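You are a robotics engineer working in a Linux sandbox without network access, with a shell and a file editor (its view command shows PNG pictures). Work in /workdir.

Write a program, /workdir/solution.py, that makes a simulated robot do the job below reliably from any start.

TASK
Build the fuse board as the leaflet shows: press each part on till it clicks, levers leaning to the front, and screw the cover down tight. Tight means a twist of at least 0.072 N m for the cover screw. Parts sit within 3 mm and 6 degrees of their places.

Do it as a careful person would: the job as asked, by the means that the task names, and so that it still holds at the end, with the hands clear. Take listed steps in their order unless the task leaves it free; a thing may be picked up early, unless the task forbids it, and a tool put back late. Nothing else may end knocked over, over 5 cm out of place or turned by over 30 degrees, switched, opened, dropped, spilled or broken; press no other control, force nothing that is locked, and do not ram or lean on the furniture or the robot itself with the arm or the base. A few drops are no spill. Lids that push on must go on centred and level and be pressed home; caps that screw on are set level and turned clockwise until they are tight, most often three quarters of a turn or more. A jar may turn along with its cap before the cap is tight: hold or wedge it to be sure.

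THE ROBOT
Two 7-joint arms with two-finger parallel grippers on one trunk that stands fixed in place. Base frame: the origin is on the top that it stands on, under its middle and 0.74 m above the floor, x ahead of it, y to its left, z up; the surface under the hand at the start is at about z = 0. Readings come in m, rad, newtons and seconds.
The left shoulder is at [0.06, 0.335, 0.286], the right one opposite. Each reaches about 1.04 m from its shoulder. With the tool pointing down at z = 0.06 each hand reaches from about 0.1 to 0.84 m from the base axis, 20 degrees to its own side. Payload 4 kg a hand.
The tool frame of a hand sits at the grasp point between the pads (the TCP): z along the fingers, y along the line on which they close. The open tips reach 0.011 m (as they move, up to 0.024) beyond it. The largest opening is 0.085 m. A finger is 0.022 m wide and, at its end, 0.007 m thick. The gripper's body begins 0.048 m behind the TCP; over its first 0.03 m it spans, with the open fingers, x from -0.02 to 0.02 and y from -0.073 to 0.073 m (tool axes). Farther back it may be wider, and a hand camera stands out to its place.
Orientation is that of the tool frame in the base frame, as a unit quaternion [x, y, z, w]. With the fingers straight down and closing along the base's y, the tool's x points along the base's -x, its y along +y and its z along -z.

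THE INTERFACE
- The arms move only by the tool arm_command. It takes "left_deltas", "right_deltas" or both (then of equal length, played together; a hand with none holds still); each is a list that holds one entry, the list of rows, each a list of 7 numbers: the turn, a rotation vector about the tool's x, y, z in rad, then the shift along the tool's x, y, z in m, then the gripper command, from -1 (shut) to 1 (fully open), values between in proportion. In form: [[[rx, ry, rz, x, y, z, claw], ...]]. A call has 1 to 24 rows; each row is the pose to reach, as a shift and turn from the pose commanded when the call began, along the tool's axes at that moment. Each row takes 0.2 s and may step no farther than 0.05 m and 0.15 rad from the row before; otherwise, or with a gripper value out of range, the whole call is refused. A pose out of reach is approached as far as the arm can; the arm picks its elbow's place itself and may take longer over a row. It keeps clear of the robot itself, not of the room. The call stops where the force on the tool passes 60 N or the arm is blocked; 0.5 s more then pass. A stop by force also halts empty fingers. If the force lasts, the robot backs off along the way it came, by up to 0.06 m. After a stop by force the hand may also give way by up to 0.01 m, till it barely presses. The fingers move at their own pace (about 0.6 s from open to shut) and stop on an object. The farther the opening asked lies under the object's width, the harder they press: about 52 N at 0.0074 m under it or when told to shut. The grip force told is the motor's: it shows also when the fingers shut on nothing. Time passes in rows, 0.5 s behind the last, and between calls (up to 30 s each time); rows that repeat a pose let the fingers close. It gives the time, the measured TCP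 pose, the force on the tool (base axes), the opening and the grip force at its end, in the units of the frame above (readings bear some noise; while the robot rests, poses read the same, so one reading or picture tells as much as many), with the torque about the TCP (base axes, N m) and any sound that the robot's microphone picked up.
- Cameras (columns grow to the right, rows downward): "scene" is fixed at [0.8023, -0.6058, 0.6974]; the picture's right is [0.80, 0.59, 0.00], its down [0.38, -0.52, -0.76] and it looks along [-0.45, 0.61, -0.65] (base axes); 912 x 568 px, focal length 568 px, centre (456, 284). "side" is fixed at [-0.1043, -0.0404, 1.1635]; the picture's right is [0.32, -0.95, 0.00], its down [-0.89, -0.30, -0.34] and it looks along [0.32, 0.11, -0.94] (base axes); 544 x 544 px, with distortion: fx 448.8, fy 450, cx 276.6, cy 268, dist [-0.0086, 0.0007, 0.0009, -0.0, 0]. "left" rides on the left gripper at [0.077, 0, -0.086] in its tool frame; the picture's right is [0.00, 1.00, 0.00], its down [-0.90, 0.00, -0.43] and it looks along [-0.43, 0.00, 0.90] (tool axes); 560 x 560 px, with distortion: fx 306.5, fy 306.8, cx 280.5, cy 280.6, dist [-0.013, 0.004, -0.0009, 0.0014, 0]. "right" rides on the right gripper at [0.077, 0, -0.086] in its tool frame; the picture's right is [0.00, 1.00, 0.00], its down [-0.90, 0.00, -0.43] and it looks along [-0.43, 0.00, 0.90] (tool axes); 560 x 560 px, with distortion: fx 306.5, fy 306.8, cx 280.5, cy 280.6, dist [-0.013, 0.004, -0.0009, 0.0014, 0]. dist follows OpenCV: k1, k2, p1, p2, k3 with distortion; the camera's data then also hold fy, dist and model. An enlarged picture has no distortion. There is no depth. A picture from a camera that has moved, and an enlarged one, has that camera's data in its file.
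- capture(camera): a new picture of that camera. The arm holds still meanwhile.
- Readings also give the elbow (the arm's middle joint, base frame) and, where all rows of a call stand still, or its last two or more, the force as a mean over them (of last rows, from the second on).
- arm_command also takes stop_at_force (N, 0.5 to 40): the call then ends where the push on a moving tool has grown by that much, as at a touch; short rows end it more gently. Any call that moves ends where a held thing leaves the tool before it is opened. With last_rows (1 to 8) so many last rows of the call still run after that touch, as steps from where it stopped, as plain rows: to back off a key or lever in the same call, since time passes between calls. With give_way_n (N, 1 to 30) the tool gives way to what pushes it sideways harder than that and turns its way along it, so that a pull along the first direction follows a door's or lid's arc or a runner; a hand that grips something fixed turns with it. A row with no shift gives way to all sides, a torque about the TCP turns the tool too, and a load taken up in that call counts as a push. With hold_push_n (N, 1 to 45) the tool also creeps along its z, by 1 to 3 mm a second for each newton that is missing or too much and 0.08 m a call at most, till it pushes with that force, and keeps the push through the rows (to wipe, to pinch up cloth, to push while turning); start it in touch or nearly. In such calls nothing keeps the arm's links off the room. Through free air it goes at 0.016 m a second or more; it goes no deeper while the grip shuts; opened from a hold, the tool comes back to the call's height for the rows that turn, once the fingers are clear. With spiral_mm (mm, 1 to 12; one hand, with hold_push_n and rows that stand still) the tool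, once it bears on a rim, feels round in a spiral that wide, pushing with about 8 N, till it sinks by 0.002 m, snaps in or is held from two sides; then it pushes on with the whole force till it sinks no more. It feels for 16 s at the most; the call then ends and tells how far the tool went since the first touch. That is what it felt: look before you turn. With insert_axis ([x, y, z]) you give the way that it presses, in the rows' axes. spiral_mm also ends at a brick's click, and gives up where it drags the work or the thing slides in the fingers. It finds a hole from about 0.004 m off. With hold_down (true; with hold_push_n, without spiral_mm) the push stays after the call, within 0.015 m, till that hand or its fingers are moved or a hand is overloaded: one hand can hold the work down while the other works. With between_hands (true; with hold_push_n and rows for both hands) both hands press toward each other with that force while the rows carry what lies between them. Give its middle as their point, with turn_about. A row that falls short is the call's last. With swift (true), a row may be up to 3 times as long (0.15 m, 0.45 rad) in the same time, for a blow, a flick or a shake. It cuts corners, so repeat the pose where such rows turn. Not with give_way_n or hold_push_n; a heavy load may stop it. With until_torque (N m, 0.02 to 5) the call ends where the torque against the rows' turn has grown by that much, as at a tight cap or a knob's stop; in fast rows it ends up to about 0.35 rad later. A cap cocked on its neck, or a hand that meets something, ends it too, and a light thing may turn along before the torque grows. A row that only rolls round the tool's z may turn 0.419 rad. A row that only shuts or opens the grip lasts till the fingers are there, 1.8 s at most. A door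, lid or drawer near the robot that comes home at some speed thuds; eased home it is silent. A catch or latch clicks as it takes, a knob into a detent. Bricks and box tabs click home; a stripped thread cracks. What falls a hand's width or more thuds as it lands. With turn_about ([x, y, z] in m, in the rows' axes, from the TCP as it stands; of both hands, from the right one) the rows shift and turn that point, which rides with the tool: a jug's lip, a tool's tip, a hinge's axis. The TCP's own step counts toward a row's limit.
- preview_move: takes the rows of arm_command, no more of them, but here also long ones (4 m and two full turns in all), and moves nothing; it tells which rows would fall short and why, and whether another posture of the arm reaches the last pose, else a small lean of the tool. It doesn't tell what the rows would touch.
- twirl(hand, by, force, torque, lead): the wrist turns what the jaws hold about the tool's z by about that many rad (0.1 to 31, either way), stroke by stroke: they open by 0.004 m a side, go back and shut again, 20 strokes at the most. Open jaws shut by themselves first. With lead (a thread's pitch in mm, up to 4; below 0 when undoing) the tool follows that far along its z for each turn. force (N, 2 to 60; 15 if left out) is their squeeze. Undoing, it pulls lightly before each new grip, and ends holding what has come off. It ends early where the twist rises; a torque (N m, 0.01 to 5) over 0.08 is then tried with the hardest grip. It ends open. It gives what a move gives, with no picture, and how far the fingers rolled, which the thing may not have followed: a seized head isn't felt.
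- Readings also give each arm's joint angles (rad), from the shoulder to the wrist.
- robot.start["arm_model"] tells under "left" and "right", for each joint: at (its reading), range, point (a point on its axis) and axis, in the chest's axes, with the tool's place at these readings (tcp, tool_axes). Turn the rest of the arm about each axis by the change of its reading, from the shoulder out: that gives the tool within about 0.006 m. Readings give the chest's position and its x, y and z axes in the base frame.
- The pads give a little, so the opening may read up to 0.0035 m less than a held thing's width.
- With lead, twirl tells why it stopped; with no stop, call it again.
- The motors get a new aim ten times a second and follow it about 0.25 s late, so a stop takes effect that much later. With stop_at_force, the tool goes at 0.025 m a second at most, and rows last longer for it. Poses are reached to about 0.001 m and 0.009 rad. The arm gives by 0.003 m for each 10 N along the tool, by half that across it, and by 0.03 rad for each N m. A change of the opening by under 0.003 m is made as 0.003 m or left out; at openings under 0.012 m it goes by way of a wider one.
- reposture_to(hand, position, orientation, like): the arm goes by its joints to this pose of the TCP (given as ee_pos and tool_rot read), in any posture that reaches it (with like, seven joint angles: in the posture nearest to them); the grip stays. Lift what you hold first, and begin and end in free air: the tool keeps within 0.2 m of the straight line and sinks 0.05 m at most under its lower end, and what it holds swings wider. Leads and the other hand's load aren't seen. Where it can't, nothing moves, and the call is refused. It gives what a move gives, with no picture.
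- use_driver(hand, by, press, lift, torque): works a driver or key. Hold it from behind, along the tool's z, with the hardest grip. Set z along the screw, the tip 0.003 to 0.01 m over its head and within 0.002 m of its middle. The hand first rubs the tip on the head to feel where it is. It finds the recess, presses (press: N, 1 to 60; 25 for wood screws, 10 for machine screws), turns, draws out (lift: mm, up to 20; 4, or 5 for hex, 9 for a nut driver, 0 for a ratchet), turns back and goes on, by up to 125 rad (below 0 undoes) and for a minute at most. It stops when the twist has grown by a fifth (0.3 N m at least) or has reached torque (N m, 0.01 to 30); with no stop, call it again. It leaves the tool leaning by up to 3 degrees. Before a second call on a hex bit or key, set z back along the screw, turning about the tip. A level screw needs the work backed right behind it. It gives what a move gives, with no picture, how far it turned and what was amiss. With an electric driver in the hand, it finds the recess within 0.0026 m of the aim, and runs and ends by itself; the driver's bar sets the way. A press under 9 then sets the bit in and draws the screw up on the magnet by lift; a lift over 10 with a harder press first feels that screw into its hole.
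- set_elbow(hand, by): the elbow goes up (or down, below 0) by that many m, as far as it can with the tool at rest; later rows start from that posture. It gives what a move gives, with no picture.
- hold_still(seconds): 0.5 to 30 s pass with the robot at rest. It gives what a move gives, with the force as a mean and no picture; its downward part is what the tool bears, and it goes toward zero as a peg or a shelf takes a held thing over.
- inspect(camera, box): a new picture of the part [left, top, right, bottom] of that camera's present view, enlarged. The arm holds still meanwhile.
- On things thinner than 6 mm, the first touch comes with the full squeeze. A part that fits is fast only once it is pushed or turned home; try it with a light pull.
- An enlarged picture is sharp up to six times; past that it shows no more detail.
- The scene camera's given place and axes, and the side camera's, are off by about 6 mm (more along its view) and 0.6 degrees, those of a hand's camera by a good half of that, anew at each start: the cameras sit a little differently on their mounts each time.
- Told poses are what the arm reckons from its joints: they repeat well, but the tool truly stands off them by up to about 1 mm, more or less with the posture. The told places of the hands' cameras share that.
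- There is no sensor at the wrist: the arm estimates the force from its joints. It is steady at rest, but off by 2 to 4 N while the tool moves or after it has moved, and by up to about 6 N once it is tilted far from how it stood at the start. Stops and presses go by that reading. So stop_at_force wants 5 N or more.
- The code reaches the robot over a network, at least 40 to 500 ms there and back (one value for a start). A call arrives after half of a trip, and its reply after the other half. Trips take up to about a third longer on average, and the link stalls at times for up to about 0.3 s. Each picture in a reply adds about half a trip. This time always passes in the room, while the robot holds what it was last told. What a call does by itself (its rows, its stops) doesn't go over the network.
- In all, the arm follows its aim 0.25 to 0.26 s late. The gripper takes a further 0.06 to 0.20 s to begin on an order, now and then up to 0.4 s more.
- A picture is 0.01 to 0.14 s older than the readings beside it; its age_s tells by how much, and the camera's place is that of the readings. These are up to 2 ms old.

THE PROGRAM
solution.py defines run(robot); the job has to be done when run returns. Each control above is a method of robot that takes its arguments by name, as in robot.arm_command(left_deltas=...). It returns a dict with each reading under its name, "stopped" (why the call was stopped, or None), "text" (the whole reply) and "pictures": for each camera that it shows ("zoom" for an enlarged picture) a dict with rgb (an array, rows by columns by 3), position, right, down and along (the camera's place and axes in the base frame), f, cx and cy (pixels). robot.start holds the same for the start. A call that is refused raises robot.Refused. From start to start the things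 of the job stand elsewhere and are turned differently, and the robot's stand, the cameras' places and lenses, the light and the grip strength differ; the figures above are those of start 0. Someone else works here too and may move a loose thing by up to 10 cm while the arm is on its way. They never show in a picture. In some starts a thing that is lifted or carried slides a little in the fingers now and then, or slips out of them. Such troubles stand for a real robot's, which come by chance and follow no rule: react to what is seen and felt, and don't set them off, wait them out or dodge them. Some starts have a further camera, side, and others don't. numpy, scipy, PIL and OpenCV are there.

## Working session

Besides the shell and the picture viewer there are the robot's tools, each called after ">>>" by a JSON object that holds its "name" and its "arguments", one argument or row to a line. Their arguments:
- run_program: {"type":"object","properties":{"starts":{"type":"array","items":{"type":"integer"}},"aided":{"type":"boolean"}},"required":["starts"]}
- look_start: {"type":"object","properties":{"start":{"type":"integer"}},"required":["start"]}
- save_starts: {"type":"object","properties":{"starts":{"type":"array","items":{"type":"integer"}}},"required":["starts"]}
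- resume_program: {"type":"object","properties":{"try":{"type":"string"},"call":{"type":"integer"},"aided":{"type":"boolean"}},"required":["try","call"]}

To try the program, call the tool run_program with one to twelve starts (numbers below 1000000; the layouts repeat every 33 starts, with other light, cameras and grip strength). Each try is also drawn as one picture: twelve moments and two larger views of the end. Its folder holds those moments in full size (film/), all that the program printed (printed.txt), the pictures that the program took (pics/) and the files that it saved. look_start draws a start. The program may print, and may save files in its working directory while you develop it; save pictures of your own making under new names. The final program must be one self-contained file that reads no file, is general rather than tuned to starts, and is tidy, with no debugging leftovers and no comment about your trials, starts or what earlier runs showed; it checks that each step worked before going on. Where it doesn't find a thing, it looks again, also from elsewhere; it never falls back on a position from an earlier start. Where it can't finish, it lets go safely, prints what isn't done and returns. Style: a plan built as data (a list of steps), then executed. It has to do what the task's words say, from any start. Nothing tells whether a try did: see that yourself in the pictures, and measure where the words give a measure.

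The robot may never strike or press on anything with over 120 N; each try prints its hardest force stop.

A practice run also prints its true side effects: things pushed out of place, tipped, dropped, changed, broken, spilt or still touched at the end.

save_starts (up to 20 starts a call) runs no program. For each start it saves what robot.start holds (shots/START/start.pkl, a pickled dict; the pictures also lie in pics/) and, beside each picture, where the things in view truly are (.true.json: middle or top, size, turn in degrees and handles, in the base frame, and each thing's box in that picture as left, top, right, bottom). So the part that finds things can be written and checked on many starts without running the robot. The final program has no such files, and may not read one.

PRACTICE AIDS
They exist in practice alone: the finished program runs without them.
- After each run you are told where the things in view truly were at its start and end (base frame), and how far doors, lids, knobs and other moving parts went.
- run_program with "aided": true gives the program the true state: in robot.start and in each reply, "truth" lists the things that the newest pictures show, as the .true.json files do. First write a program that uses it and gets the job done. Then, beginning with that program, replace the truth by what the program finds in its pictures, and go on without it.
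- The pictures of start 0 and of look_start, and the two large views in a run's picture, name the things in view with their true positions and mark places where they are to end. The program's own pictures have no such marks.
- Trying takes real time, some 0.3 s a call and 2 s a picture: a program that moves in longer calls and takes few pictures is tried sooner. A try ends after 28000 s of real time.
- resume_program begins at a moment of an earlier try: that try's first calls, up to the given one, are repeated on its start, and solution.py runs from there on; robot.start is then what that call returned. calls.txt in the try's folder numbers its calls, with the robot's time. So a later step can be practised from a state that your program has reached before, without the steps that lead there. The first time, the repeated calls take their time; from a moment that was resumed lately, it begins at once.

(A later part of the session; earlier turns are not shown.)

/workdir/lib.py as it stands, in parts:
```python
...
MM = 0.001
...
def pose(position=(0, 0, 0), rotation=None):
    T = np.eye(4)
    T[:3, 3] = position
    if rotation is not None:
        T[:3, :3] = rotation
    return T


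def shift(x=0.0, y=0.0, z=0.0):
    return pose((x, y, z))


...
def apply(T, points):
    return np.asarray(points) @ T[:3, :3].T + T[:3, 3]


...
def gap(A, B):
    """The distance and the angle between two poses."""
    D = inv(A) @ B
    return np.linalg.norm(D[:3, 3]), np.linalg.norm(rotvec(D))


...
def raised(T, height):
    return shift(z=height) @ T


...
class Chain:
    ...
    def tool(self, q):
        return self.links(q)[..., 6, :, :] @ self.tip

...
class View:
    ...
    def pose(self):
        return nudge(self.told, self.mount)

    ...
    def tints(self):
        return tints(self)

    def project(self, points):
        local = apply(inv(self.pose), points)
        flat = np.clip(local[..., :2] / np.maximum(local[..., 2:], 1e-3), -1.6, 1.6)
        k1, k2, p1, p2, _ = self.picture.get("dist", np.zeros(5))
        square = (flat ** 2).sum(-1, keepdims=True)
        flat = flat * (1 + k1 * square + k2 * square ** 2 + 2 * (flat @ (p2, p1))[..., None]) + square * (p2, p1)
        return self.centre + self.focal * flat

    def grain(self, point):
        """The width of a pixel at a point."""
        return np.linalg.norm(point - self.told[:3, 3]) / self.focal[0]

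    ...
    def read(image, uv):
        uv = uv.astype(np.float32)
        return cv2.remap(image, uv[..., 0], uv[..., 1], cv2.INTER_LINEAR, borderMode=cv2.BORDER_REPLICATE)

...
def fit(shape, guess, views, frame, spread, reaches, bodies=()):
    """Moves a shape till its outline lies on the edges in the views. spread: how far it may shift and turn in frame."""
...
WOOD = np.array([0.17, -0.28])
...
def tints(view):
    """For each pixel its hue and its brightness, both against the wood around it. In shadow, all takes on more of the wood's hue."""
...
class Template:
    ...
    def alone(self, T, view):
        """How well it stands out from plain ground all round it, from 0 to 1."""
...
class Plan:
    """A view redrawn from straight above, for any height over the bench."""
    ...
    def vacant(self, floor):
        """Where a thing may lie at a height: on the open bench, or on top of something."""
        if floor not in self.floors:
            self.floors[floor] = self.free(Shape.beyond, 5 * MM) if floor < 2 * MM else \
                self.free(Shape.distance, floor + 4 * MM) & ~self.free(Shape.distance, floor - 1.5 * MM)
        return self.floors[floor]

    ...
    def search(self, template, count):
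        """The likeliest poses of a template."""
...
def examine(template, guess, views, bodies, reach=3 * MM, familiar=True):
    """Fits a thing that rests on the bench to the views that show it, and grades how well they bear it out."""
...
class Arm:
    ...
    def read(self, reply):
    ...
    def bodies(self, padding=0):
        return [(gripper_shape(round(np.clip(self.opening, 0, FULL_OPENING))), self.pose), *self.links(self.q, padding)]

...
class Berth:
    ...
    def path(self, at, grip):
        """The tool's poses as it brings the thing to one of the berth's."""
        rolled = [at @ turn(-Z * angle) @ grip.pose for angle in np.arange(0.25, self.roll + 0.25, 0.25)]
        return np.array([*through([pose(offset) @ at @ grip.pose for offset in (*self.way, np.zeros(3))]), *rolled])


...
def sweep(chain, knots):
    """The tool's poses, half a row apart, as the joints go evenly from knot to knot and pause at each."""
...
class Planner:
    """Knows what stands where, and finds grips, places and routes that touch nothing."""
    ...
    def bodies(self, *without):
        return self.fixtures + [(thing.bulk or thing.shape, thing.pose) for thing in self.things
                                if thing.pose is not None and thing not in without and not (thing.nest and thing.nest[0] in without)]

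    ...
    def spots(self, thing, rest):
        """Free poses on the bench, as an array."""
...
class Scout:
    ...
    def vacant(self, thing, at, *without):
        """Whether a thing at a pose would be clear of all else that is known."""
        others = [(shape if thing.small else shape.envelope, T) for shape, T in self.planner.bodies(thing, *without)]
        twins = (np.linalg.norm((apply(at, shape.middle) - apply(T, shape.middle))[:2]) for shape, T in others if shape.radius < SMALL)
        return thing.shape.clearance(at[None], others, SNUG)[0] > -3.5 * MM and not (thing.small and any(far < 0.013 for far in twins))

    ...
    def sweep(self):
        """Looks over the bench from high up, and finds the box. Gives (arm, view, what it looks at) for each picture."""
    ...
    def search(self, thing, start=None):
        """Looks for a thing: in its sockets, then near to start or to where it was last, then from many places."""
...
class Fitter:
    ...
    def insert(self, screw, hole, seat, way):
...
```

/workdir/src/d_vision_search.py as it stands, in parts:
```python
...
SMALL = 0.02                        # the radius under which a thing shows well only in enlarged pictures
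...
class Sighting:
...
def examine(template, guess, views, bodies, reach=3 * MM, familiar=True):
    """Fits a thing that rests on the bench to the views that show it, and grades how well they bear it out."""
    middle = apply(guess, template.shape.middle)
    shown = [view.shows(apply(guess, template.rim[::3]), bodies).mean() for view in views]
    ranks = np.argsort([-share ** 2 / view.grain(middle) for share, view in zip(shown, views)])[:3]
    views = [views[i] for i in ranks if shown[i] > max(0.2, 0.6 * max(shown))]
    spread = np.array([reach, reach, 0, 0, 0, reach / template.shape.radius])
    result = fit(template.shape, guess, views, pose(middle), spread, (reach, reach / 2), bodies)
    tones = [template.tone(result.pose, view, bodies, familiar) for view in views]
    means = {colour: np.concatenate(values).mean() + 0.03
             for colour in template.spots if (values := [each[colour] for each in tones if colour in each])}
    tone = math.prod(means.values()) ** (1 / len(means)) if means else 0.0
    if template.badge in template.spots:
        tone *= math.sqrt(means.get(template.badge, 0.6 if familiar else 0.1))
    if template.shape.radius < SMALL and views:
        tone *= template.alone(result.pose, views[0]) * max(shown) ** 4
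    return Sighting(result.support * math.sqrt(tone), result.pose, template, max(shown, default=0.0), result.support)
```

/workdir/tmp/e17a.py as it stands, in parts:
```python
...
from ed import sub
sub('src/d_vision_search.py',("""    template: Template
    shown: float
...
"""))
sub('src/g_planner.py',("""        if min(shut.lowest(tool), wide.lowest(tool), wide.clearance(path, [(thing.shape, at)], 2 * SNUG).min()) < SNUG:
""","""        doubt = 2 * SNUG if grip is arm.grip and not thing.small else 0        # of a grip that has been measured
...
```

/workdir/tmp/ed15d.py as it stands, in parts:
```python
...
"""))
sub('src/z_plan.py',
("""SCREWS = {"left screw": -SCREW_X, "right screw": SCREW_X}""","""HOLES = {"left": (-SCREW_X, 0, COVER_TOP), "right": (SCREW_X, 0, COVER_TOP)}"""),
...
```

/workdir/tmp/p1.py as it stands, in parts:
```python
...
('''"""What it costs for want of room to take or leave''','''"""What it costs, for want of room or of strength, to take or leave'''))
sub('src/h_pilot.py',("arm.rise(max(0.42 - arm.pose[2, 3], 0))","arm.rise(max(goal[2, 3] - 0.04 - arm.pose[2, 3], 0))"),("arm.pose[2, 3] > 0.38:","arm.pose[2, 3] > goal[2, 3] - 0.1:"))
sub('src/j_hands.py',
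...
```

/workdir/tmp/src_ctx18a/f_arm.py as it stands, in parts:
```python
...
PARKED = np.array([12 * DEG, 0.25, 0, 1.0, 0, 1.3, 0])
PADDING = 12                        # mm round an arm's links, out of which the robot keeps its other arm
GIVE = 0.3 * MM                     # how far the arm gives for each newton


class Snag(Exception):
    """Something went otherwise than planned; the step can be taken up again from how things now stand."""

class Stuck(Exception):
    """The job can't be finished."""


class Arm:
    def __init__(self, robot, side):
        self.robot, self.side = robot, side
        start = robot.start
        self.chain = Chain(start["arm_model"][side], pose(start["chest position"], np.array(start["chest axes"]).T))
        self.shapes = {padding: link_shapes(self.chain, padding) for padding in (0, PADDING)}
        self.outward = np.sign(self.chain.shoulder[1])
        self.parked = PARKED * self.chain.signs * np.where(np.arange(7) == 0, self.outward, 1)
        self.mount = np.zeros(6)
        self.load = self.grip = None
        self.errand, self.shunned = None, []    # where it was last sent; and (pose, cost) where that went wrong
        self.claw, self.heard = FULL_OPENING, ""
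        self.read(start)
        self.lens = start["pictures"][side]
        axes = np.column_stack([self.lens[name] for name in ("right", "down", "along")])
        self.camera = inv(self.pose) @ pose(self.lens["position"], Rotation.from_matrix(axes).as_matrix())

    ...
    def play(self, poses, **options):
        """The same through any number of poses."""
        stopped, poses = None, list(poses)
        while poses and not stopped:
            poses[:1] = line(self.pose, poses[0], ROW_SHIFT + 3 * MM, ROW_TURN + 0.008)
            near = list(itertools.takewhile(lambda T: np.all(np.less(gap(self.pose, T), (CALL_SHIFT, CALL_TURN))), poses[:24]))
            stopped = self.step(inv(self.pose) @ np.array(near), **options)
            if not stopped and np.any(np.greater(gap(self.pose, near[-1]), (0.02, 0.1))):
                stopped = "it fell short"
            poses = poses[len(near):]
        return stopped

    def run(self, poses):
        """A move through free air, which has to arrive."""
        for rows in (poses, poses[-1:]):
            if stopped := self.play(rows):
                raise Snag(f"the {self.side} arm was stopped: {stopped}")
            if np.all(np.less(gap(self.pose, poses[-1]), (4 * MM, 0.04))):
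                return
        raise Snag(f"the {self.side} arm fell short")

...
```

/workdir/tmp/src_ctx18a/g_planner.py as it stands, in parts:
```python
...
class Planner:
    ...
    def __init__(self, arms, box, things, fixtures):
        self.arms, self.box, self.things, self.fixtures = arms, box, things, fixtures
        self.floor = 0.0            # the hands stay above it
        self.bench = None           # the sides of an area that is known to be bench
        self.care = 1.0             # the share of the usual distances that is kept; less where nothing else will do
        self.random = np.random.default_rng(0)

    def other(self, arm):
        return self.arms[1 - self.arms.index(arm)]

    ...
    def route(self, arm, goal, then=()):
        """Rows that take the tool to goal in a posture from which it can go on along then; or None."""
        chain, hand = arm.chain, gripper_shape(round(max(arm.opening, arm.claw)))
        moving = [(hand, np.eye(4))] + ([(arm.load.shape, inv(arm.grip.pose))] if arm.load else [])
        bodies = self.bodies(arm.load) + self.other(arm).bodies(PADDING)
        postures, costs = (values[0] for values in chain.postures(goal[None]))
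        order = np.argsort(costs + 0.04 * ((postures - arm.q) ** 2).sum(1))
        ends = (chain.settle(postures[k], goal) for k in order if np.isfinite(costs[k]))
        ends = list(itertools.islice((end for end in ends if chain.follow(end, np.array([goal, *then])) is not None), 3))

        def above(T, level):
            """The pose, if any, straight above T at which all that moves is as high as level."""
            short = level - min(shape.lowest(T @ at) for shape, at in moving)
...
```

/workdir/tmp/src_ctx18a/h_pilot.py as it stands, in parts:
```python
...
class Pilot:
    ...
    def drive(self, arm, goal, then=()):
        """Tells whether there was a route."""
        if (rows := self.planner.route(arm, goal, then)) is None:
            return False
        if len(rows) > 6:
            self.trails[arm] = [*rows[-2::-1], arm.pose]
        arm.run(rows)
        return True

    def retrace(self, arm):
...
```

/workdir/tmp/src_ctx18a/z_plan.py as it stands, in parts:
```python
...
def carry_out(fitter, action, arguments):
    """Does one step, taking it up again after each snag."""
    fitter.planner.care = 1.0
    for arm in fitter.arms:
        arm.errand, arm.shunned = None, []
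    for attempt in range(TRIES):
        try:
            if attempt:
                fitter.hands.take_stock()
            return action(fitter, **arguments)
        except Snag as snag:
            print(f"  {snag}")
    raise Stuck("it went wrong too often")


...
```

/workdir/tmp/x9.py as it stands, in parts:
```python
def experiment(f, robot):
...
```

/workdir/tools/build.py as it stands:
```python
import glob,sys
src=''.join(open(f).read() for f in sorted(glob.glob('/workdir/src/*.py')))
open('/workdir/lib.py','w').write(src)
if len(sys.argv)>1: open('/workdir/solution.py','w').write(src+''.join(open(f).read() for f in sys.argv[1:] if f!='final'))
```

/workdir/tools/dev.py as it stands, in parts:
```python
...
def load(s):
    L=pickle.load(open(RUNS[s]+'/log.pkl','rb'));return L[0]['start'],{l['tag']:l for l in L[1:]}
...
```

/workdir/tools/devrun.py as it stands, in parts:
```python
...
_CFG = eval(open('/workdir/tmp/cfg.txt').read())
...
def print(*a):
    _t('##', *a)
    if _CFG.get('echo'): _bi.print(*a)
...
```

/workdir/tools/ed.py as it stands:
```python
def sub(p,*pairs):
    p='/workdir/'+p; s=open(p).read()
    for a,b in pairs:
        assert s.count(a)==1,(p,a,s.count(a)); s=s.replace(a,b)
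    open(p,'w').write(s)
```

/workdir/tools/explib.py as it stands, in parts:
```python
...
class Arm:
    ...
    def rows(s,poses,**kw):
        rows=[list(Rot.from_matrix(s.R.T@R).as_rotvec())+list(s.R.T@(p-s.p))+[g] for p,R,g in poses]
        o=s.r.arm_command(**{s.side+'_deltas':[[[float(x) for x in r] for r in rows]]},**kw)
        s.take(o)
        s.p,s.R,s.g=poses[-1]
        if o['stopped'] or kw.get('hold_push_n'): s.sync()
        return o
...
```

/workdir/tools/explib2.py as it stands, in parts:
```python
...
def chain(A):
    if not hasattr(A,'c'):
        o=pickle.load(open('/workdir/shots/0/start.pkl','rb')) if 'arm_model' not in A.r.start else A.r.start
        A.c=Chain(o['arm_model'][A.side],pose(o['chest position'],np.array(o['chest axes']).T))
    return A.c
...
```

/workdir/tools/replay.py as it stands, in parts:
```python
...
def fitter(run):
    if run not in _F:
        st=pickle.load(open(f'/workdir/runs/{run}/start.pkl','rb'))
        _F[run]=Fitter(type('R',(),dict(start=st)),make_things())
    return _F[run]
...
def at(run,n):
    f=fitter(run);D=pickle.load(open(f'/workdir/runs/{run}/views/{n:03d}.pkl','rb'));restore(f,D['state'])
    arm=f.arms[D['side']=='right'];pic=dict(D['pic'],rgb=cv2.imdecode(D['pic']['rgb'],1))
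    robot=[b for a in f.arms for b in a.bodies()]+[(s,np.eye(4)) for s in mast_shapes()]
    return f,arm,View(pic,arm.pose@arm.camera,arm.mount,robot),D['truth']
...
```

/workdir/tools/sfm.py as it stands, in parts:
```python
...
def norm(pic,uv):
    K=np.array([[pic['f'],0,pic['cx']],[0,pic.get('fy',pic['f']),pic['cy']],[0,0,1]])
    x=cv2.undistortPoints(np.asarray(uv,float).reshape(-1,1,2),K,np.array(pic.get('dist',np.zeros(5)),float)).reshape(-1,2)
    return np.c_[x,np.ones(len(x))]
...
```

```bash
cd /workdir && cat > tmp/d61.py <<'EOF'
import sys,re,warnings; sys.path.insert(0,'/workdir/tools'); warnings.simplefilter('ignore')
from replay import *
np.set_printoptions(precision=1,suppress=True)
def alone2(self,T,view):
    outline = cv2.convexHull(np.int32(np.round(view.project(apply(T, self.shape.vertices)))))
    away = cv2.distanceTransform(cv2.fillConvexPoly(np.ones(view.size[::-1], np.uint8), outline, 0), cv2.DIST_L2, 3)
    ground = view.tints[np.abs(away * view.grain(T[:3, 3]) - 3 * MM) < 1.5 * MM]
    own = view.read(view.tints, view.project(apply(T, np.vstack([*self.spots.values()])))[None])[0]
    like=lambda tint,c: np.linalg.norm((tint - c) / (0.08, 0.08, 0.4), axis=1) < 1
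    wood=np.array([*WOOD,0])
    rest=ground[~like(ground,wood)]
    cs=[wood]+([np.median(rest,axis=0)] if len(rest)>0.25*len(ground) else [])
    g,o=(np.any([like(t,c) for c in cs],axis=0) for t in (ground,own))
    return g.mean()**2*(1-o.mean())
for run,name,ns,c,tr,res in pickle.load(open('tmp/pairs.pkl','rb')):
    views=[at(run,n)[2] for n in ns]
    f,arm,v,T=at(run,ns[1]); t=f.things[name]; mid=t.middle; t.pose=None
    B=f.planner.bodies(t); rows=[]
    for k,tp in enumerate(t.templates):
        for v in views:
            for g in Plan(v,tp.cell,mid,t.shape.radius+.012,B).search(tp,8):
                if not f.scout.vacant(t,g,t): continue
                s=examine(tp,g,views,B,2*tp.cell,False)
                if s.grade<.1: continue
                fr=fit(t.shape,s.pose,views,pose(apply(s.pose,t.shape.middle)),np.array([MM,MM,1.5*MM,.08,.08,.08]),(2*MM,MM,MM/2),B)
                s2=examine(tp,fr.pose,views,B,MM,False)
                a=[tp.alone(s2.pose,w) for w in views]; a2=[alone2(tp,s2.pose,w) for w in views]
                rows.append((s2.grade,s.grade,k,s.support,s2.support,a,a2,apply(s2.pose,t.shape.middle)*1000))
    rows.sort(key=lambda r:-r[4]*np.sqrt(np.nan_to_num(max(r[6]))))
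    print(run,ns,'TRUE' if tr else 'false',tr and tr['centre'],res)
    for r in rows[:2]: print('    g %.2f (was %.2f) k%d sup %.2f->%.2f'%r[:5],np.array(r[5])*100,np.array(r[6])*100,r[7])
EOF
python tmp/d61.py
```

```text
060_start427 [173, 174] TRUE [0.182, 0.449, 0.018] 0.44@[183.1 450.1  18.6]
    g 0.49 (was 0.44) k4 sup 0.65->0.74 [99.  92.3] [99.2 93.8] [183.2 449.4  17. ]
    g 0.41 (was 0.35) k4 sup 0.54->0.62 [81.8 87. ] [82.  88.4] [184.  449.2  17.1]
060_start427 [192, 193] TRUE [0.324, 0.615, 0.01] 0.54@[323.5 615.4  10. ]
    g 0.56 (was 0.54) k0 sup 0.75->0.77 [ 99.6 100. ] [ 98. 100.] [323.4 615.4  10.1]
    g 0.58 (was 0.53) k0 sup 0.72->0.77 [ 99.6 100. ] [ 98. 100.] [323.4 615.3  10.1]
063_start434 [172, 173] TRUE [0.325, -0.055, 0.079] NONE
    g 0.36 (was 0.25) k7 sup 0.55->0.73 [38.6 29.8] [78.7 60. ] [325.9 -55.1  79.1]
    g 0.26 (was 0.30) k8 sup 0.59->0.59 [59.1 24.8] [63.6 23.1] [330.9 -51.7  86.1]
063_start434 [176, 177] TRUE [0.325, -0.055, 0.079] NONE
    g 0.22 (was 0.22) k7 sup 0.65->0.60 [18.7  7.2] [57.6  9.9] [326.4 -56.   80.8]
    g 0.22 (was 0.22) k7 sup 0.60->0.59 [16.7 18.2] [46.9 53.8] [325.2 -54.4  78.8]
063_start434 [179, 180] false None NONE
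    g 0.17 (was 0.17) k7 sup 0.51->0.48 [36.6 30.4] [37.5 30.4] [258.8  84.4  81.4]
    g 0.18 (was 0.16) k7 sup 0.47->0.47 [35.8 32.8] [26.5 32.8] [255.2  84.9  80.6]
063_start434 [184, 185] false None NONE
    g 0.17 (was 0.16) k4 sup 0.34->0.35 [15.9 33.6] [ 5.6 30.7] [549.3  72.5  18.3]
    g 0.13 (was 0.11) k4 sup 0.33->0.38 [48.1 16. ] [23.5 10.4] [548.7  74.8  17.3]
063_start434 [209, 210] false None NONE
    g 0.22 (was 0.23) k4 sup 0.45->0.49 [10.2 45.9] [ 4.1 34.2] [560.5 224.5  18.4]
    g 0.16 (was 0.19) k4 sup 0.45->0.45 [18.9 24.1] [18.8 33.5] [559.7 215.9  17.9]
063_start434 [212, 213] false None NONE
    g 0.12 (was 0.10) k0 sup 0.33->0.36 [12.7 43.5] [15.2 68.1] [418.4  -0.2  10.1]
063_start434 [215, 216] false None NONE
063_start434 [218, 219] false None 0.35@[325.  -55.1  80.6]
    g 0.43 (was 0.35) k7 sup 0.64->0.71 [46.7 13. ] [46.8 46.8] [325.4 -54.9  78.5]
    g 0.25 (was 0.23) k8 sup 0.48->0.50 [46.4 32.2] [46.4 60.5] [330.8 -50.9  86.9]
063_start434 [222, 223] false None NONE
    g 0.00 (was 0.14) k0 sup 0.31->0.35 [93.3  0. ] [93.2  0. ] [418.6 178.1   9.8]
    g 0.12 (was 0.12) k0 sup 0.31->0.33 [ 0.  47.2] [ 0.  80.6] [418.4 170.6  10. ]
063_start434 [225, 226] false None NONE
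063_start434 [230, 231] false None NONE
    g 0.15 (was 0.18) k8 sup 0.45->0.43 [35.1 29. ] [11.1 29. ] [259.6  84.5  87. ]
    g 0.14 (was 0.14) k8 sup 0.42->0.45 [ 3.5 24.9] [ 5.5 24.9] [263.   84.3  85.8]
063_start434 [235, 236] false None NONE
    g 0.11 (was 0.12) k6 sup 0.29->0.28 [25.3  5.9] [26.3  5.9] [598.8 280.9  86. ]
    g 0.10 (was 0.11) k6 sup 0.29->0.28 [21.4 17.7] [22.4 17.7] [598.6 281.2  86.1]
```

```bash
cd /workdir && python - <<'EOF'
import sys; sys.path.insert(0,'tools')
from ed import sub
sub('src/d_vision_search.py',('''    spread = np.array([reach, reach, 0, 0, 0, reach / template.shape.radius])
    result = fit(template.shape, guess, views, pose(middle), spread, (reach, reach / 2), bodies)
''','''    small = template.shape.radius < SMALL
    spread = np.array([reach, reach, reach * (small and len(views) > 1), 0, 0, reach / template.shape.radius])
    result = fit(template.shape, guess, views, pose(middle), spread, (reach, reach / 2), bodies)
'''),('''    if template.shape.radius < SMALL and views:
        tone *= template.alone(result.pose, views[0]) * max(shown) ** 4
''','''    if small and views:
        tone *= template.alone(result.pose, views[0]) ** (1 / len(views)) * max(shown) ** 4
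'''))
EOF
cat > tmp/d62.py <<'EOF'
import sys,re,warnings; sys.path.insert(0,'/workdir/tools'); warnings.simplefilter('ignore')
from replay import *
import dev
np.set_printoptions(precision=1,suppress=True)
for run,name,ns,c,tr,res in pickle.load(open('tmp/pairs.pkl','rb')):
    views=[at(run,n)[2] for n in ns]
    f,arm,v,T=at(run,ns[1]); t=f.things[name]; mid=t.middle; t.pose=None
    B=f.planner.bodies(t); rows=[]
    for k,tp in enumerate(t.templates):
        for v in views:
            for g in Plan(v,tp.cell,mid,t.shape.radius+.012,B).search(tp,8):
                if not f.scout.vacant(t,g,t): continue
                s=examine(tp,g,views,B,2*tp.cell,False)
                rows.append((np.nan_to_num(s.grade),k,s.support,apply(s.pose,t.shape.middle)*1000))
    rows.sort(key=lambda r:-r[0])
    print(run,ns,'TRUE' if tr else 'false',tr and tr['centre'],res,'|',*['g %.2f k%d sup %.2f %s;'%r for r in rows[:2]])
EOF
python tools/build.py; python tmp/d62.py
```

```text
060_start427 [173, 174] TRUE [0.182, 0.449, 0.018] 0.44@[183.1 450.1  18.6] | g 0.48 k4 sup 0.69 [182.8 449.4  16.7]; g 0.37 k4 sup 0.55 [184.  448.7  17.3];
060_start427 [192, 193] TRUE [0.324, 0.615, 0.01] 0.54@[323.5 615.4  10. ] | g 0.54 k0 sup 0.72 [323.4 615.4   9.9]; g 0.54 k0 sup 0.72 [323.4 615.4   9.9];
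063_start434 [172, 173] TRUE [0.325, -0.055, 0.079] NONE | g 0.47 k7 sup 0.70 [325.8 -55.2  78.9]; g 0.41 k8 sup 0.61 [330.9 -51.7  86.2];
063_start434 [176, 177] TRUE [0.325, -0.055, 0.079] NONE | g 0.38 k7 sup 0.64 [325.4 -54.7  78.4]; g 0.35 k7 sup 0.64 [326.1 -56.   80.5];
063_start434 [179, 180] false None NONE | g 0.24 k8 sup 0.46 [257.4  67.8  85.9]; g 0.24 k7 sup 0.49 [255.1  84.9  80.4];
063_start434 [184, 185] false None NONE | g 0.27 k4 sup 0.42 [549.7  68.9  17.1]; g 0.22 k0 sup 0.30 [541.1  66.9  10. ];
063_start434 [209, 210] false None NONE | g 0.29 k4 sup 0.44 [559.6 215.9  18.4]; g 0.28 k4 sup 0.45 [560.5 225.1  19. ];
063_start434 [212, 213] false None NONE | g 0.13 k0 sup 0.34 [418.2  -0.5  10.2]; g 0.13 k0 sup 0.30 [418.2  -0.5  10.2];
063_start434 [215, 216] false None NONE | g 0.13 k7 sup 0.53 [251.6  69.4  80.3]; g 0.12 k7 sup 0.42 [251.7  74.4  81.7];
063_start434 [218, 219] false None 0.35@[325.  -55.1  80.6] | g 0.51 k7 sup 0.70 [325.5 -54.8  78.5]; g 0.35 k7 sup 0.52 [325.1 -55.1  79.9];
063_start434 [222, 223] false None NONE | g 0.16 k0 sup 0.31 [418.4 170.8  10.3]; g 0.15 k0 sup 0.32 [418.4 170.8  10.3];
063_start434 [225, 226] false None NONE | g 0.08 k0 sup 0.14 [533.4  79.4   9.4]; g 0.07 k0 sup 0.12 [533.2  78.3   9.6];
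063_start434 [230, 231] false None NONE | g 0.22 k8 sup 0.45 [262.6  84.5  86.1]; g 0.18 k8 sup 0.42 [259.7  84.5  87. ];
063_start434 [235, 236] false None NONE | g 0.15 k6 sup 0.29 [598.7 280.7  86.2]; g 0.15 k7 sup 0.30 [596.9 255.2  81.4];
```

```bash
cd /workdir && python - <<'EOF'
import sys; sys.path.insert(0,'tools')
from ed import sub
sub('src/d_vision_search.py',('''    return Sighting(result.support * math.sqrt(tone), result.pose, template, max(shown, default=0.0), result.support)
''','''    resting = raised(result.pose, guess[2, 3] - result.pose[2, 3])
    return Sighting(result.support * math.sqrt(tone), resting, template, max(shown, default=0.0), result.support)
'''))
sub('src/f_arm.py',('''class Stuck(Exception):''','''class Balk(Snag):
    """The robot doesn't take an arm where it is sent."""


class Stuck(Exception):'''),
('''PADDING = 12                        # mm round an arm's links, out of which the robot keeps its other arm
''','''PADDING, WIDE_PADDING = 12, 35      # mm round an arm's links, out of which the robot keeps its other arm: mostly, and at the most
'''),
('for padding in (0, PADDING)}','for padding in (0, PADDING, WIDE_PADDING)}'),
('''                stopped = "it fell short"
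''','''                stopped = FELL_SHORT
'''),
('''GIVE = 0.3 * MM                     # how far the arm gives for each newton
''','''GIVE = 0.3 * MM                     # how far the arm gives for each newton
FELL_SHORT = "it fell short"
'''),
('''            if stopped := self.play(rows):
                raise Snag(f"the {self.side} arm was stopped: {stopped}")
''','''            if stopped := self.play(rows):
                raise (Balk if stopped is FELL_SHORT else Snag)(f"the {self.side} arm was stopped: {stopped}")
'''),
('''        raise Snag(f"the {self.side} arm fell short")''','''        raise Balk(f"the {self.side} arm fell short")'''))
sub('src/h_pilot.py',('''        """Tells whether there was a route."""
        if (rows := self.planner.route(arm, goal, then)) is None:
            return False
        if len(rows) > 6:
            self.trails[arm] = [*rows[-2::-1], arm.pose]
        arm.run(rows)
        return True
''','''        """Tells whether there was a route. An arm that balks goes back the way it came, and the arms keep farther apart after that."""
        if (rows := self.planner.route(arm, goal, then)) is None:
            return False
        way = [arm.pose, *rows]
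        try:
            arm.run(rows)
        except Balk:
            self.planner.padding = WIDE_PADDING
            arm.play(way[np.argmin([np.dot(gap(arm.pose, T), (1, 0.3)) for T in way])::-1])
            raise
        if len(rows) > 6:
            self.trails[arm] = way[-2::-1]
        return True
'''))
sub('src/g_planner.py',('''        self.random = np.random.default_rng(0)
''','''        self.padding = PADDING      # round the other arm, for routes
        self.random = np.random.default_rng(0)
'''),('bodies = self.bodies(arm.load) + self.other(arm).bodies(PADDING)','bodies = self.bodies(arm.load) + self.other(arm).bodies(self.padding)'))
sub('src/z_plan.py',('    fitter.planner.care = 1.0\n','    fitter.planner.care, fitter.planner.padding = 1.0, PADDING\n'))
EOF
sed -n '80,200p' tools/devrun.py | cut -c1-250
```

```text
_wrap(Hands, 'approach', lambda s, r, dt, *a: _t('  approach %.1fs' % dt, r and (r[0].side, r[1].width, round(r[1].cost, 2), round(math.degrees(math.acos(min(1, -r[0].pose[2, 2])))))))
_DROP = dict(_CFG.get('drop', {}))
def _drop(arm):
    name = arm.load.name; _DROP[name] -= 1
    if _ST['start'] in _CFG.get('aside', ()):
        pl = _ST['fitter'].planner; rng = np.random.default_rng(_ST['start'] + _ST['calls'])
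        for _ in range(30):
            goal = shift(*rng.normal(0, 0.06, 2), 0.03) @ arm.pose
            if gap(goal, arm.pose)[0] > 0.06 and _ST['fitter'].pilot.drive(arm, goal): break
    if _ST['start'] in _CFG.get('near', ()):
        rng = np.random.default_rng(_ST['start'] + _ST['calls']); a = rng.uniform(0, 6.28); r = rng.uniform(0.003, 0.010)
        arm.play([shift(r * math.cos(a), r * math.sin(a), 0) @ arm.pose])
    arm.set_claw(arm.opening + 8); arm.set_claw(0)
    raise Snag(f'INJECTED drop of {name}')
_oldcheck = Hands.check_load
def _check(self, arm):
    if _DROP.get(arm.load.name, 0) > 0 and _sys._getframe(1).f_code.co_name == (lambda d: d.get(_ST['start'], 'pick') if isinstance(d, dict) else d)(_CFG.get('dropat', 'pick')): _drop(arm)
    return _oldcheck(self, arm)
Hands.check_load = _check
_FALL = {}
class _Fell(Exception): pass
_olddescend = Landing.descend
def _descend(self):
    if not _FALL:
        _FALL.update({'_': 0}, **_CFG.get('fall', {}).get(_ST['start'], {}))
    h = _FALL.pop(self.thing.name, None)
    if h is None: return _olddescend(self)
    arm, way, name = self.arm, self.berth.way, self.thing.name
    self.locate(); arm.go(pose(way[0]) @ self.tool); arm.trim(pose(way[0]) @ self.tool)
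    off = np.array([np.interp(h * MM, [0, *way[::-1, 2]], [0, *way[::-1, k]]) for k in range(3)])
    for o in [*(w for w in way[1:] if w[2] > h * MM), off]: arm.feel(pose(o) @ self.tool, TOUCH)
    arm.heard = ''; arm.set_claw(arm.opening + 3.5); arm.play([arm.pose] * 2); arm.set_claw(0); self.leave()
    for a in (arm, self.helper):
        if a: self.scout.look(a)
    B = self.scout.box.pose[:3, :3]; tr = _ST['truth'].get(_TN.get(name, name))
    _t('## FELL', name, h, 'op %.1f' % arm.opening, repr(arm.heard), 'view', len(_VIEWS) - 1, *([(tr['centre'] - apply(self.target, self.thing.shape.middle)) @ B * 1000, {k: v for k, v in tr.items() if 'turn' in k or 'size' in k}] if tr else []))
    if _CFG.get('recover'): raise Snag(f'INJECTED fall of {name}')
    arm.hold(None, None); arm.set_claw(40); self.thing.pose, self.thing.loose, self.thing.seen = self.target, False, None
    raise _Fell()
Landing.descend = _descend
def _carry(*a):
    with suppress(_Fell): carry_out(*a)
def run(robot):
    _os.makedirs('views', exist_ok=True); t0 = _tm.time(); spy = _Spy(robot); first = 0; start = _ST['start'] = int(_os.getcwd().split('start')[-1])
    if 'resume' in _CFG:
        d, first = _CFG['resume']; spy.start = {**_pk.load(open(f'/workdir/runs/{d}/start.pkl', 'rb')), **{k: v for k, v in robot.start.items() if k != 'pictures'}}
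    _pk.dump(_pk.load(open(f'/workdir/runs/{d}/start.pkl', 'rb')) if first else dict(robot.start), open('start.pkl', 'wb'))
    f = _ST['fitter'] = Fitter(spy, make_things()); plan = make_plan(); snags = 0
    if first:
        o = _pk.load(open('start.pkl', 'rb'))
        for a in f.arms: a.camera = Arm(type('R', (), dict(start=o)), a.side).camera
        _restore(f, _pk.load(open(f'/workdir/runs/{d}/state{first}.pkl', 'rb')))
    try:
        if 'exp' in _CFG: return experiment(f, robot)
        for i, (label, action, arguments) in enumerate(plan):
            if i < first: continue
            _pk.dump(_state(f), open(f'state{i}.pkl', 'wb'))
            if i not in _CFG.get('steps', range(99)): continue
            if i >= _CFG.get('until', 99): break
            print('STEP', i, label); _carry(f, action, arguments)
        _t('## END')
    except Stuck as e:
        _t('## STUCK', e); _bi.print('STUCK', e)
        if hasattr(f, 'give_up'): f.give_up()
    except Exception: _t('## CRASH', _tb.format_exc()); _bi.print('CRASH')
    _t('## cpu %.0f wall %.0f mem %d' % (_tm.process_time(), _tm.time() - t0, _rs.getrusage(0).ru_maxrss // 1024))
```

```bash
cd /workdir && echo "dict(resume=('063_start434',15),until=16)" > tmp/cfg.txt; python tools/build.py tools/devrun.py; awk 'length>140' src/*.py | wc -l
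```

```text
0
```

>>> {"name": "resume_program", "arguments": {
  "try": "063_start434",
  "call": 771,
  "aided": true
}}

```text
start 434: the program ran to its end; ended at 1493 s after 18 calls; force stops 0; side effects: none; picture: runs/064_start434/film.png
truly, at the start (base frame, m): fuse board cover middle [0.385, 0.451, 0.025], turned -95.0 degrees; blank module middle [0.33, -0.196, 0.036], turned -87.0 degrees; green breaker middle [0.225, -0.174, 0.041], turned -56.0 degrees; yellow breaker middle [0.286, -0.351, 0.041], turned -64.0 degrees; grey breaker middle [0.277, -0.283, 0.041], turned -74.0 degrees; blue breaker middle [0.331, -0.132, 0.041], turned -121.0 degrees; purple breaker middle [0.227, -0.229, 0.041], turned -88.0 degrees; earth leakage trip middle [0.582, -0.257, 0.018], turned 129.0 degrees; surge module middle [0.391, -0.265, 0.037], turned -77.0 degrees; main isolator middle [0.11, -0.174, 0.018], turned -97.0 degrees; busbar middle [0.17, 0.4, 0.01], turned 177.0 degrees; green terminal bar middle [0.438, -0.131, 0.008], turned -86.0 degrees; blue terminal bar middle [0.499, -0.104, 0.008], turned 85.0 degrees; leaflet middle [0.645, 0.131, 0.133], turned -94.0 degrees; green screwdriver middle [0.491, 0.176, 0.015], turned -84.0 degrees
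truly, at the end (base frame, m): fuse board cover middle [0.315, 0.085, 0.065], turned -90.0 degrees; blank module middle [0.306, 0.175, 0.045], turned -90.0 degrees; green breaker middle [0.306, 0.157, 0.05], turned -90.0 degrees; yellow breaker middle [0.306, 0.139, 0.05], turned -90.0 degrees; grey breaker middle [0.306, 0.121, 0.05], turned -90.0 degrees; blue breaker middle [0.306, 0.103, 0.05], turned -90.0 degrees; purple breaker middle [0.306, 0.085, 0.05], turned -90.0 degrees; earth leakage trip middle [0.305, 0.059, 0.05], turned -90.0 degrees; surge module middle [0.306, 0.031, 0.046], turned -90.0 degrees; main isolator middle [0.305, 0.004, 0.05], turned -90.0 degrees; busbar middle [0.263, 0.112, 0.061], turned -90.0 degrees; green terminal bar middle [0.381, 0.143, 0.043], turned -90.0 degrees; blue terminal bar middle [0.381, 0.027, 0.043], turned -90.0 degrees; cover screw middle [0.316, -0.038, 0.074], turned 164.0 degrees; green screwdriver middle [0.491, 0.176, 0.015], turned -84.0 degrees; leaflet middle [0.645, 0.131, 0.133], turned -94.0 degrees
```

```bash
cd /workdir && python - <<'EOF'
import sys; sys.path.insert(0,'tools')
from ed import sub
sub('tools/devrun.py',("""        if 'exp' in _CFG: return experiment(f, robot)
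""","""        if 'exp' in _CFG: return experiment(f, robot)
        if 'lost' in _CFG:
            t = f.things[_CFG['lost'][0]]; t.pose = shift(*_CFG['lost'][1]); t.sockets = ()
            for a in f.arms: a.claw = a.opening
            f.scout.search(t); t.sockets = (shift(.225, .342, .006),)
"""))
EOF
echo "dict(resume=('063_start434',15),until=16,lost=('second screw',(.315,-.038,.1)))" > tmp/cfg.txt; python tools/build.py tools/devrun.py
```

```text
(no output)
```

>>> {"name": "resume_program", "arguments": {
  "try": "063_start434",
  "call": 785,
  "aided": true
}}

```text
start 434: the program ran to its end; ended at 1640 s after 73 calls; force stops 0; side effects: none; picture: runs/065_start434/film.png
truly, at the start (base frame, m): fuse board cover middle [0.385, 0.451, 0.025], turned -95.0 degrees; blank module middle [0.33, -0.196, 0.036], turned -87.0 degrees; green breaker middle [0.225, -0.174, 0.041], turned -56.0 degrees; yellow breaker middle [0.286, -0.351, 0.041], turned -64.0 degrees; grey breaker middle [0.277, -0.283, 0.041], turned -74.0 degrees; blue breaker middle [0.331, -0.132, 0.041], turned -121.0 degrees; purple breaker middle [0.227, -0.229, 0.041], turned -88.0 degrees; earth leakage trip middle [0.582, -0.257, 0.018], turned 129.0 degrees; surge module middle [0.391, -0.265, 0.037], turned -77.0 degrees; main isolator middle [0.11, -0.174, 0.018], turned -97.0 degrees; busbar middle [0.17, 0.4, 0.01], turned 177.0 degrees; green terminal bar middle [0.438, -0.131, 0.008], turned -86.0 degrees; blue terminal bar middle [0.499, -0.104, 0.008], turned 85.0 degrees; leaflet middle [0.645, 0.131, 0.133], turned -94.0 degrees; green screwdriver middle [0.491, 0.176, 0.015], turned -84.0 degrees
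truly, at the end (base frame, m): fuse board cover middle [0.315, 0.087, 0.065], turned -90.0 degrees; blank module middle [0.306, 0.175, 0.045], turned -90.0 degrees; green breaker middle [0.306, 0.157, 0.05], turned -90.0 degrees; yellow breaker middle [0.306, 0.139, 0.05], turned -90.0 degrees; grey breaker middle [0.306, 0.121, 0.05], turned -90.0 degrees; blue breaker middle [0.306, 0.103, 0.05], turned -90.0 degrees; purple breaker middle [0.306, 0.085, 0.05], turned -90.0 degrees; earth leakage trip middle [0.305, 0.059, 0.05], turned -90.0 degrees; surge module middle [0.306, 0.031, 0.046], turned -90.0 degrees; main isolator middle [0.305, 0.004, 0.05], turned -90.0 degrees; cover screw middle [0.316, -0.038, 0.074], turned -150.0 degrees; green screwdriver middle [0.491, 0.176, 0.015], turned -84.0 degrees; leaflet middle [0.645, 0.131, 0.133], turned -94.0 degrees
```

```bash
cd /workdir; grep -v " mv [0-9]*  " runs/065_start434/trace.txt | cut -c1-220 | head -80
```

```text
[773 1482s]   look right 0
[773 1482s]   find 2.5s second screw:0.59@[353.  -37.6  80.6]
[774 1482s]   look right 1
[778 1492s]   look right 2
[778 1492s]   find 2.1s second screw:0.58@[353.4 -37.3  80.6]
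[778 1492s] ## STEP 15 set a screw in the right hole
[783 1517s]   approach 1.4s ('left', 9, 0.83, 48)
[784 1517s]   look left 3
[785 1517s]   look left 4
[785 1517s]   sight second screw 0.72
[787 1522s]   l mv 16 {'stop_at_force': 9} [337.  -41.8 101.4] F [1.2 1.9 0.4] op 13.6 g 0.0
[788 1524s]   l mv 2 {'stop_at_force': 5} [337.2 -41.9  99.7] F [2.  0.3 2.1] op 13.6 g 0.0
[791 1527s]   look left 5
[794 1533s]   look left 6
[796 1538s]   l mv 14 {'stop_at_force': 9} [475.2 -33.8  34.3] F [ 0.7 -2.2  1.8] op 8.8 g 57.6
[797 1540s]   l mv 8 {'stop_at_force': 5} [474.8 -32.5  29.7] F [-0.2 -2.3  2.4] op 8.8 g 58.1 stopped in row 8 (left hand): the force on the tool changed by as much as was asked; the commanded pose now lies on the row's
[803 1551s]   look left 7
[803 1551s]   centre [-1.8 -0.4  0. ] 0.21
[806 1557s]   look left 8
[806 1557s]   centre [ 0.4 -2.   0. ] 0.22
[811 1567s]   look left 9
[811 1567s]   centre [-1.3  1.1  0. ] 0.21
[814 1575s]   l reposture_to 0  [622.8 448.2 535.5] F [0.2 0.4 1.6] op 13.6 g 0.1 q [-0.2  0.3 -0.   1.   0.   1.3  0. ]
[817 1580s]   look right 10
[817 1580s]   centre [-1.3 -0.3  0. ] 0.22
[820 1585s]   look right 11
[820 1585s]   centre [ 1.2 -1.4  0. ] 0.26
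[823 1591s]   look right 12
[823 1591s]   centre [-1.4  1.3  0. ] 0.25
[825 1594s]   look right 13
[825 1594s]   find 2.6s second screw:0.59@[465.3 -49.2  10. ]
[826 1594s]   look right 14
[828 1600s]   look right 15
[828 1600s]   find 1.3s second screw:0.56@[464.7 -49.2  10. ]
[829 1605s]   approach 0.3s ('right', 9, 0.0, 0)
[830 1605s]   look right 16
[831 1605s]   look right 17
[831 1605s]   sight second screw 0.82
[833 1610s]   r mv 16 {'stop_at_force': 9} [465.2 -49.6  37.3] F [ 0.4 -1.7  0.2] op 21.6 g 0.1
[836 1613s]   look right 18
[838 1617s]   look right 19
[839 1617s]   look right 20
[839 1617s]   centre [-0.9  0.4  0. ] 0.94
[841 1636s]   r mv 2 {'hold_push_n': 8, 'spiral_mm': 6, 'insert_axis': [-0.0007320307452913022, 0.002732114748819451, 0.9999959998319929]} [315.8 -37.5 100.7] F [ -5.5 -14.8  13.9] op 8.8 g 58.0 Tz -0.17 the right tool w
[844 1640s]   look right 21
[844 1640s]   centre [-0.  -0.3  0. ] 0.73
[844 1640s] ## END
[844 1640s] ## cpu 24 wall 180 mem 459
```

```bash
cd /workdir && grep "^\[84[0-3]" runs/065_start434/trace.txt | cut -c1-700; echo "dict(until=3)" > tmp/cfg.txt
```

```text
[840 1618s]   r mv 2  [314.1 -37.4 118.3] F [-0.8 -0.8  1.4] op 9.1 g 57.4
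[841 1636s]   r mv 2 {'hold_push_n': 8, 'spiral_mm': 6, 'insert_axis': [-0.0007320307452913022, 0.002732114748819451, 0.9999959998319929]} [315.8 -37.5 100.7] F [ -5.5 -14.8  13.9] op 8.8 g 58.0 Tz -0.17 the right tool went since the first touch: [0.0002, 0.0002, -0.0009]
[842 1638s]   r mv 2  [315.7 -37.6 100.6] F [-0.6 -1.2  0.9] op 15.7 g 0.1
[843 1640s]   r mv 4  [318.3 -31.  158.3] F [ 0.2 -1.3 -1.3] op 15.7 g 0.0
```

>>> {"name": "run_program", "arguments": {
  "starts": [431],
  "aided": true
}}

```text
start 431: the program ran to its end; ended at 364 s after 142 calls; force stops 0; side effects: none; picture: runs/066_start431/film.png
truly, at the start (base frame, m): fuse board cover middle [0.412, 0.334, 0.025], turned -92.0 degrees; blank module middle [0.375, -0.196, 0.036], turned -75.0 degrees; green breaker middle [0.233, -0.275, 0.041], turned -100.0 degrees; yellow breaker middle [0.198, -0.434, 0.041], turned -94.0 degrees; grey breaker middle [0.213, -0.375, 0.041], turned -101.0 degrees; blue breaker middle [0.242, -0.199, 0.041], turned -108.0 degrees; purple breaker middle [0.188, -0.325, 0.041], turned -103.0 degrees; earth leakage trip middle [0.28, -0.537, 0.018], turned -150.0 degrees; surge module middle [0.348, -0.389, 0.037], turned -57.0 degrees; main isolator middle [0.089, -0.132, 0.018], turned -78.0 degrees; busbar middle [0.107, 0.158, 0.01], turned 146.0 degrees; green terminal bar middle [0.645, -0.378, 0.008], turned 103.0 degrees; blue terminal bar middle [0.542, -0.357, 0.008], turned -10.0 degrees; cover screw middle [0.225, 0.242, 0.016], turned -90.0 degrees; cover screw middle [0.225, 0.198, 0.016], turned -90.0 degrees; leaflet middle [0.654, -0.06, 0.133], turned -92.0 degrees
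truly, at the end (base frame, m): fuse board cover middle [0.412, 0.334, 0.025], turned -92.0 degrees; blank module middle [0.375, -0.196, 0.036], turned -75.0 degrees; green breaker middle [0.233, -0.275, 0.041], turned -100.0 degrees; yellow breaker middle [0.198, -0.434, 0.041], turned -94.0 degrees; grey breaker middle [0.213, -0.375, 0.041], turned -101.0 degrees; blue breaker middle [0.242, -0.199, 0.041], turned -108.0 degrees; purple breaker middle [0.188, -0.325, 0.041], turned -103.0 degrees; earth leakage trip middle [0.28, -0.537, 0.018], turned -150.0 degrees; surge module middle [0.348, -0.389, 0.037], turned -57.0 degrees; main isolator middle [0.089, -0.132, 0.018], turned -78.0 degrees; busbar middle [0.107, 0.158, 0.01], turned 146.0 degrees; green terminal bar middle [0.381, 0.043, 0.043], turned -90.0 degrees; blue terminal bar middle [0.382, -0.073, 0.043], turned -90.0 degrees; cover screw middle [0.225, 0.242, 0.016], turned -90.0 degrees; cover screw middle [0.225, 0.198, 0.016], turned -90.0 degrees; green screwdriver middle [0.49, -0.023, 0.015], turned -101.0 degrees
```

```bash
cd /workdir; sed -n '/STEP 2/,$p' runs/066_start431/trace.txt | cut -c1-250 | tail -50
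```

```text
[104 289s]   look right 24
[104 289s]   in hand 0.1s blue bar support 0.82 [-0.4  0.4  0.8] [-0.1 -0.4  0. ]
[105 293s]   r mv 11  [ 514.7 -266.8  139.1] F [ 0.1 -1.6 -3.3] op 25.3 g 42.3 q [-0.1  0.9 -0.1  1.2 -0.2  1.6 -1.5]
[106 296s]   r mv 12  [ 460.4 -172.9  190. ] F [-0.7 -0.8 -3.7] op 25.3 g 42.5 q [-0.1  0.7  0.   1.7 -0.8  1.4 -2.4]
[107 300s]   l mv 10  [533.2  98.4 345.3] F [-0.3  1.3  0.7] op 28.8 g 0.0 q [-0.1  0.3 -0.4  1.5 -0.2  1.  -0.5]
[108 303s]   l mv 6  [490.  -81.7 251.8] F [-0.2  1.3  0.2] op 28.8 g 0.0
[109 304s]   r mv 1  [ 460.5 -172.9  189.8] F [-0.5 -1.2 -3.8] op 25.3 g 42.1
[110 304s]   look right 25
[110 304s]   in hand 0.1s blue bar support 0.80 [-0.9  0.3  1.2] [-0.3 -0.6 -0.1]
[111 304s]   look left 26
[112 307s]   l mv 1  [490.9 -79.7 250.7] F [-0.3  0.2  0.7] op 28.8 g 0.1
[113 311s]   l mv 19 {'stop_at_force': 9} [ 495.5 -129.6  193.7] F [-0.1  1.1  0.6] op 28.8 g 0.1
[114 313s]   l mv 2  [ 495.6 -129.8  195. ] F [-0.8 -0.1  1.1] op 8.7 g 43.1
[115 315s]   r mv 2  [ 460.6 -173.4  190.3] F [-1.2 -1.  -2.2] op 44.9 g 0.1
[116 316s]   r mv 5  [ 480.6 -227.8  238.4] F [-2.  -1.1 -3.1] op 44.9 g 0.0
[117 320s]   r mv 11  [ 556.  -320.6  307. ] F [-1.4  1.  -3.9] op 44.9 g 0.0 q [-0.3  0.5 -0.1  1.3 -0.4  1.4 -1.4]
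[118 323s]   r mv 11  [ 616.9 -422.3  473.5] F [ 1.1  0.8 -2.3] op 44.9 g 0.1 q [-0.3  0.3 -0.2  1.1 -0.   1.3 -0.4]
[119 325s]   r mv 4  [ 623.8 -447.5  535.2] F [ 0.4  1.1 -1.4] op 44.9 g 0.2
[120 328s]   l mv 13  [381.3 -56.7 133. ] F [-0.4  1.9  0.3] op 8.7 g 42.8 q [ 1.1  0.6  0.4  1.6 -0.3  1.  -2.2]
[121 328s]   look left 27
[121 328s]   in hand 0.3s blue bar support 0.75 [-0.5  0.3  1.1] [ 0.2  0.1 -0.2]
[122 334s]   r mv 11  [ 433.9 -280.8  239.9] F [-1.   0.9 -1.8] op 84.9 g 0.1 q [-1.2  0.5 -1.   2.1 -0.5  0.8  1.8]
[123 336s]   r mv 4  [ 380.9 -234.   161. ] F [-2.9 -0.2 -3.4] op 84.9 g 0.0
[123 336s]   helper ('right', array([-0.7,  0. , -0.7]))
[124 336s]   look left 28
[124 336s]   in hand 0.1s blue bar support 0.76 [-0.6  0.3  1.3] [ 0.3 -0.1 -0.2]
[125 336s]   look right 29
[125 336s]   gauge 0.76 [-0.4 -0.5 60.7] [ 0.3  0.1 -0. ] anch [ 0.3 -0.3 -0.7] [ 0.9  0.3 -0.3] true [-0.9 -0.1 60.1]
[126 339s]   l mv 1  [382.  -56.9 131.8] F [-0.4  0.3  1.3] op 8.7 g 42.7
[127 343s]   l mv 13 {'stop_at_force': 9} [381.7 -56.5  82.3] F [-0.2 -0.3  0.7] op 8.7 g 42.4
[128 343s]   look left 30
[128 343s]   in hand 0.3s blue bar support 0.74 [-0.9  0.3  1.7] [ 0.1 -0.3 -0.1]
[129 343s]   look right 31
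[129 343s]   gauge 0.76 [-0.3 -0.5 10.4] [-0.6 -0.1 -0.1] anch [ 0.6 -0.4 -0.1] [ 0.9  0.3 -0.1] true [-0.9 -0.1 10.1]
[130 348s]   l mv 11 {'stop_at_force': 7} [382.2 -57.4  73.8] F [-0.2  0.2  1.9] op 8.7 g 42.6 stopped in row 11 (left hand): the force on the tool changed by as much as was asked; the commanded pose now lies on the row's line, as far along as the to
[130 348s]   touched 1.9
[131 349s]   l mv 1  [381.1 -56.7  73.8] F [0.1 0.4 0.1] op 8.7 g 42.6
[132 350s]   l mv 1  [381.2 -56.8  73.7] F [-0.2  0.9  0.1] op 8.7 g 42.3
[133 352s]   l mv 1  [382.  -56.8  73.8] F [-2.3  0.4  0.5] op 8.7 g 42.7
[134 353s]   l mv 1  [382.3 -57.1  73.7] F [-3.1  1.8  7.7] op 8.7 g 43.1
[135 354s]   l mv 1  [382.3 -57.1  73.5] F [-2.9  2.5 15.8] op 8.7 g 42.7
[136 355s]   l mv 1  [381.9 -56.7  72.9] F [-1.6  3.7 22.1] op 8.7 g 42.6
[137 356s]   l mv 1  [381.6 -56.7  72.4] F [-0.4  2.4 29. ] op 8.7 g 42.8 heard: snap
[138 357s]   l mv 1  [381.6 -56.8  72.4] F [ 1.9 -1.9 13.2] op 8.7 g 42.7
[139 358s]   l mv 1  [381.6 -56.7  72.4] F [ 3.1 -4.6  4.8] op 8.7 g 42.9
[140 360s]   l mv 1  [381.6 -56.8  72.4] F [ 0.5 -2.2  4.4] op 8.7 g 43.0
[141 362s]   l mv 2  [381.5 -56.7  72.4] F [0.3 1.5 0.6] op 16.1 g 0.1
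[142 363s]   l mv 4  [380.  -54.3 129.6] F [-1.1  1.   0.9] op 16.1 g 0.1
[142 363s] ## END
[142 363s] ## cpu 66 wall 384 mem 369
```

```bash
cd /workdir && python - <<'EOF'
import pickle
D=pickle.load(open('runs/063_start431/views/029.pkl','rb')); pickle.dump(D['state'],open('runs/063_start431/state2.pkl','wb'))
EOF
cat > tmp/exp_balk.py <<'EOF'

_oldroute=Planner.route
_N=[0]
def _route(self,arm,goal,then=()):
    if arm.side=='right' and _N[0]<1 and gap(goal,arm.chain.tool(arm.parked))[0]>0.1:
        _N[0]+=1
        return sweep(arm.chain,[arm.q,np.array([-.2,-.1,-.9,1.2,.2,1.3,.2]),np.array([.5,-.3,-.8,1.5,.3,1.4,1.1]),np.array([.8,-.1,-.6,1.5,.3,1.4,1.3])])[1::2]
    return _oldroute(self,arm,goal,then)
Planner.route=_route
EOF
cat tools/devrun.py tmp/exp_balk.py > tmp/devrun_balk.py; echo "dict(resume=('063_start431',2),until=3)" > tmp/cfg.txt; python tools/build.py tmp/devrun_balk.py
```

```text
(no output)
```

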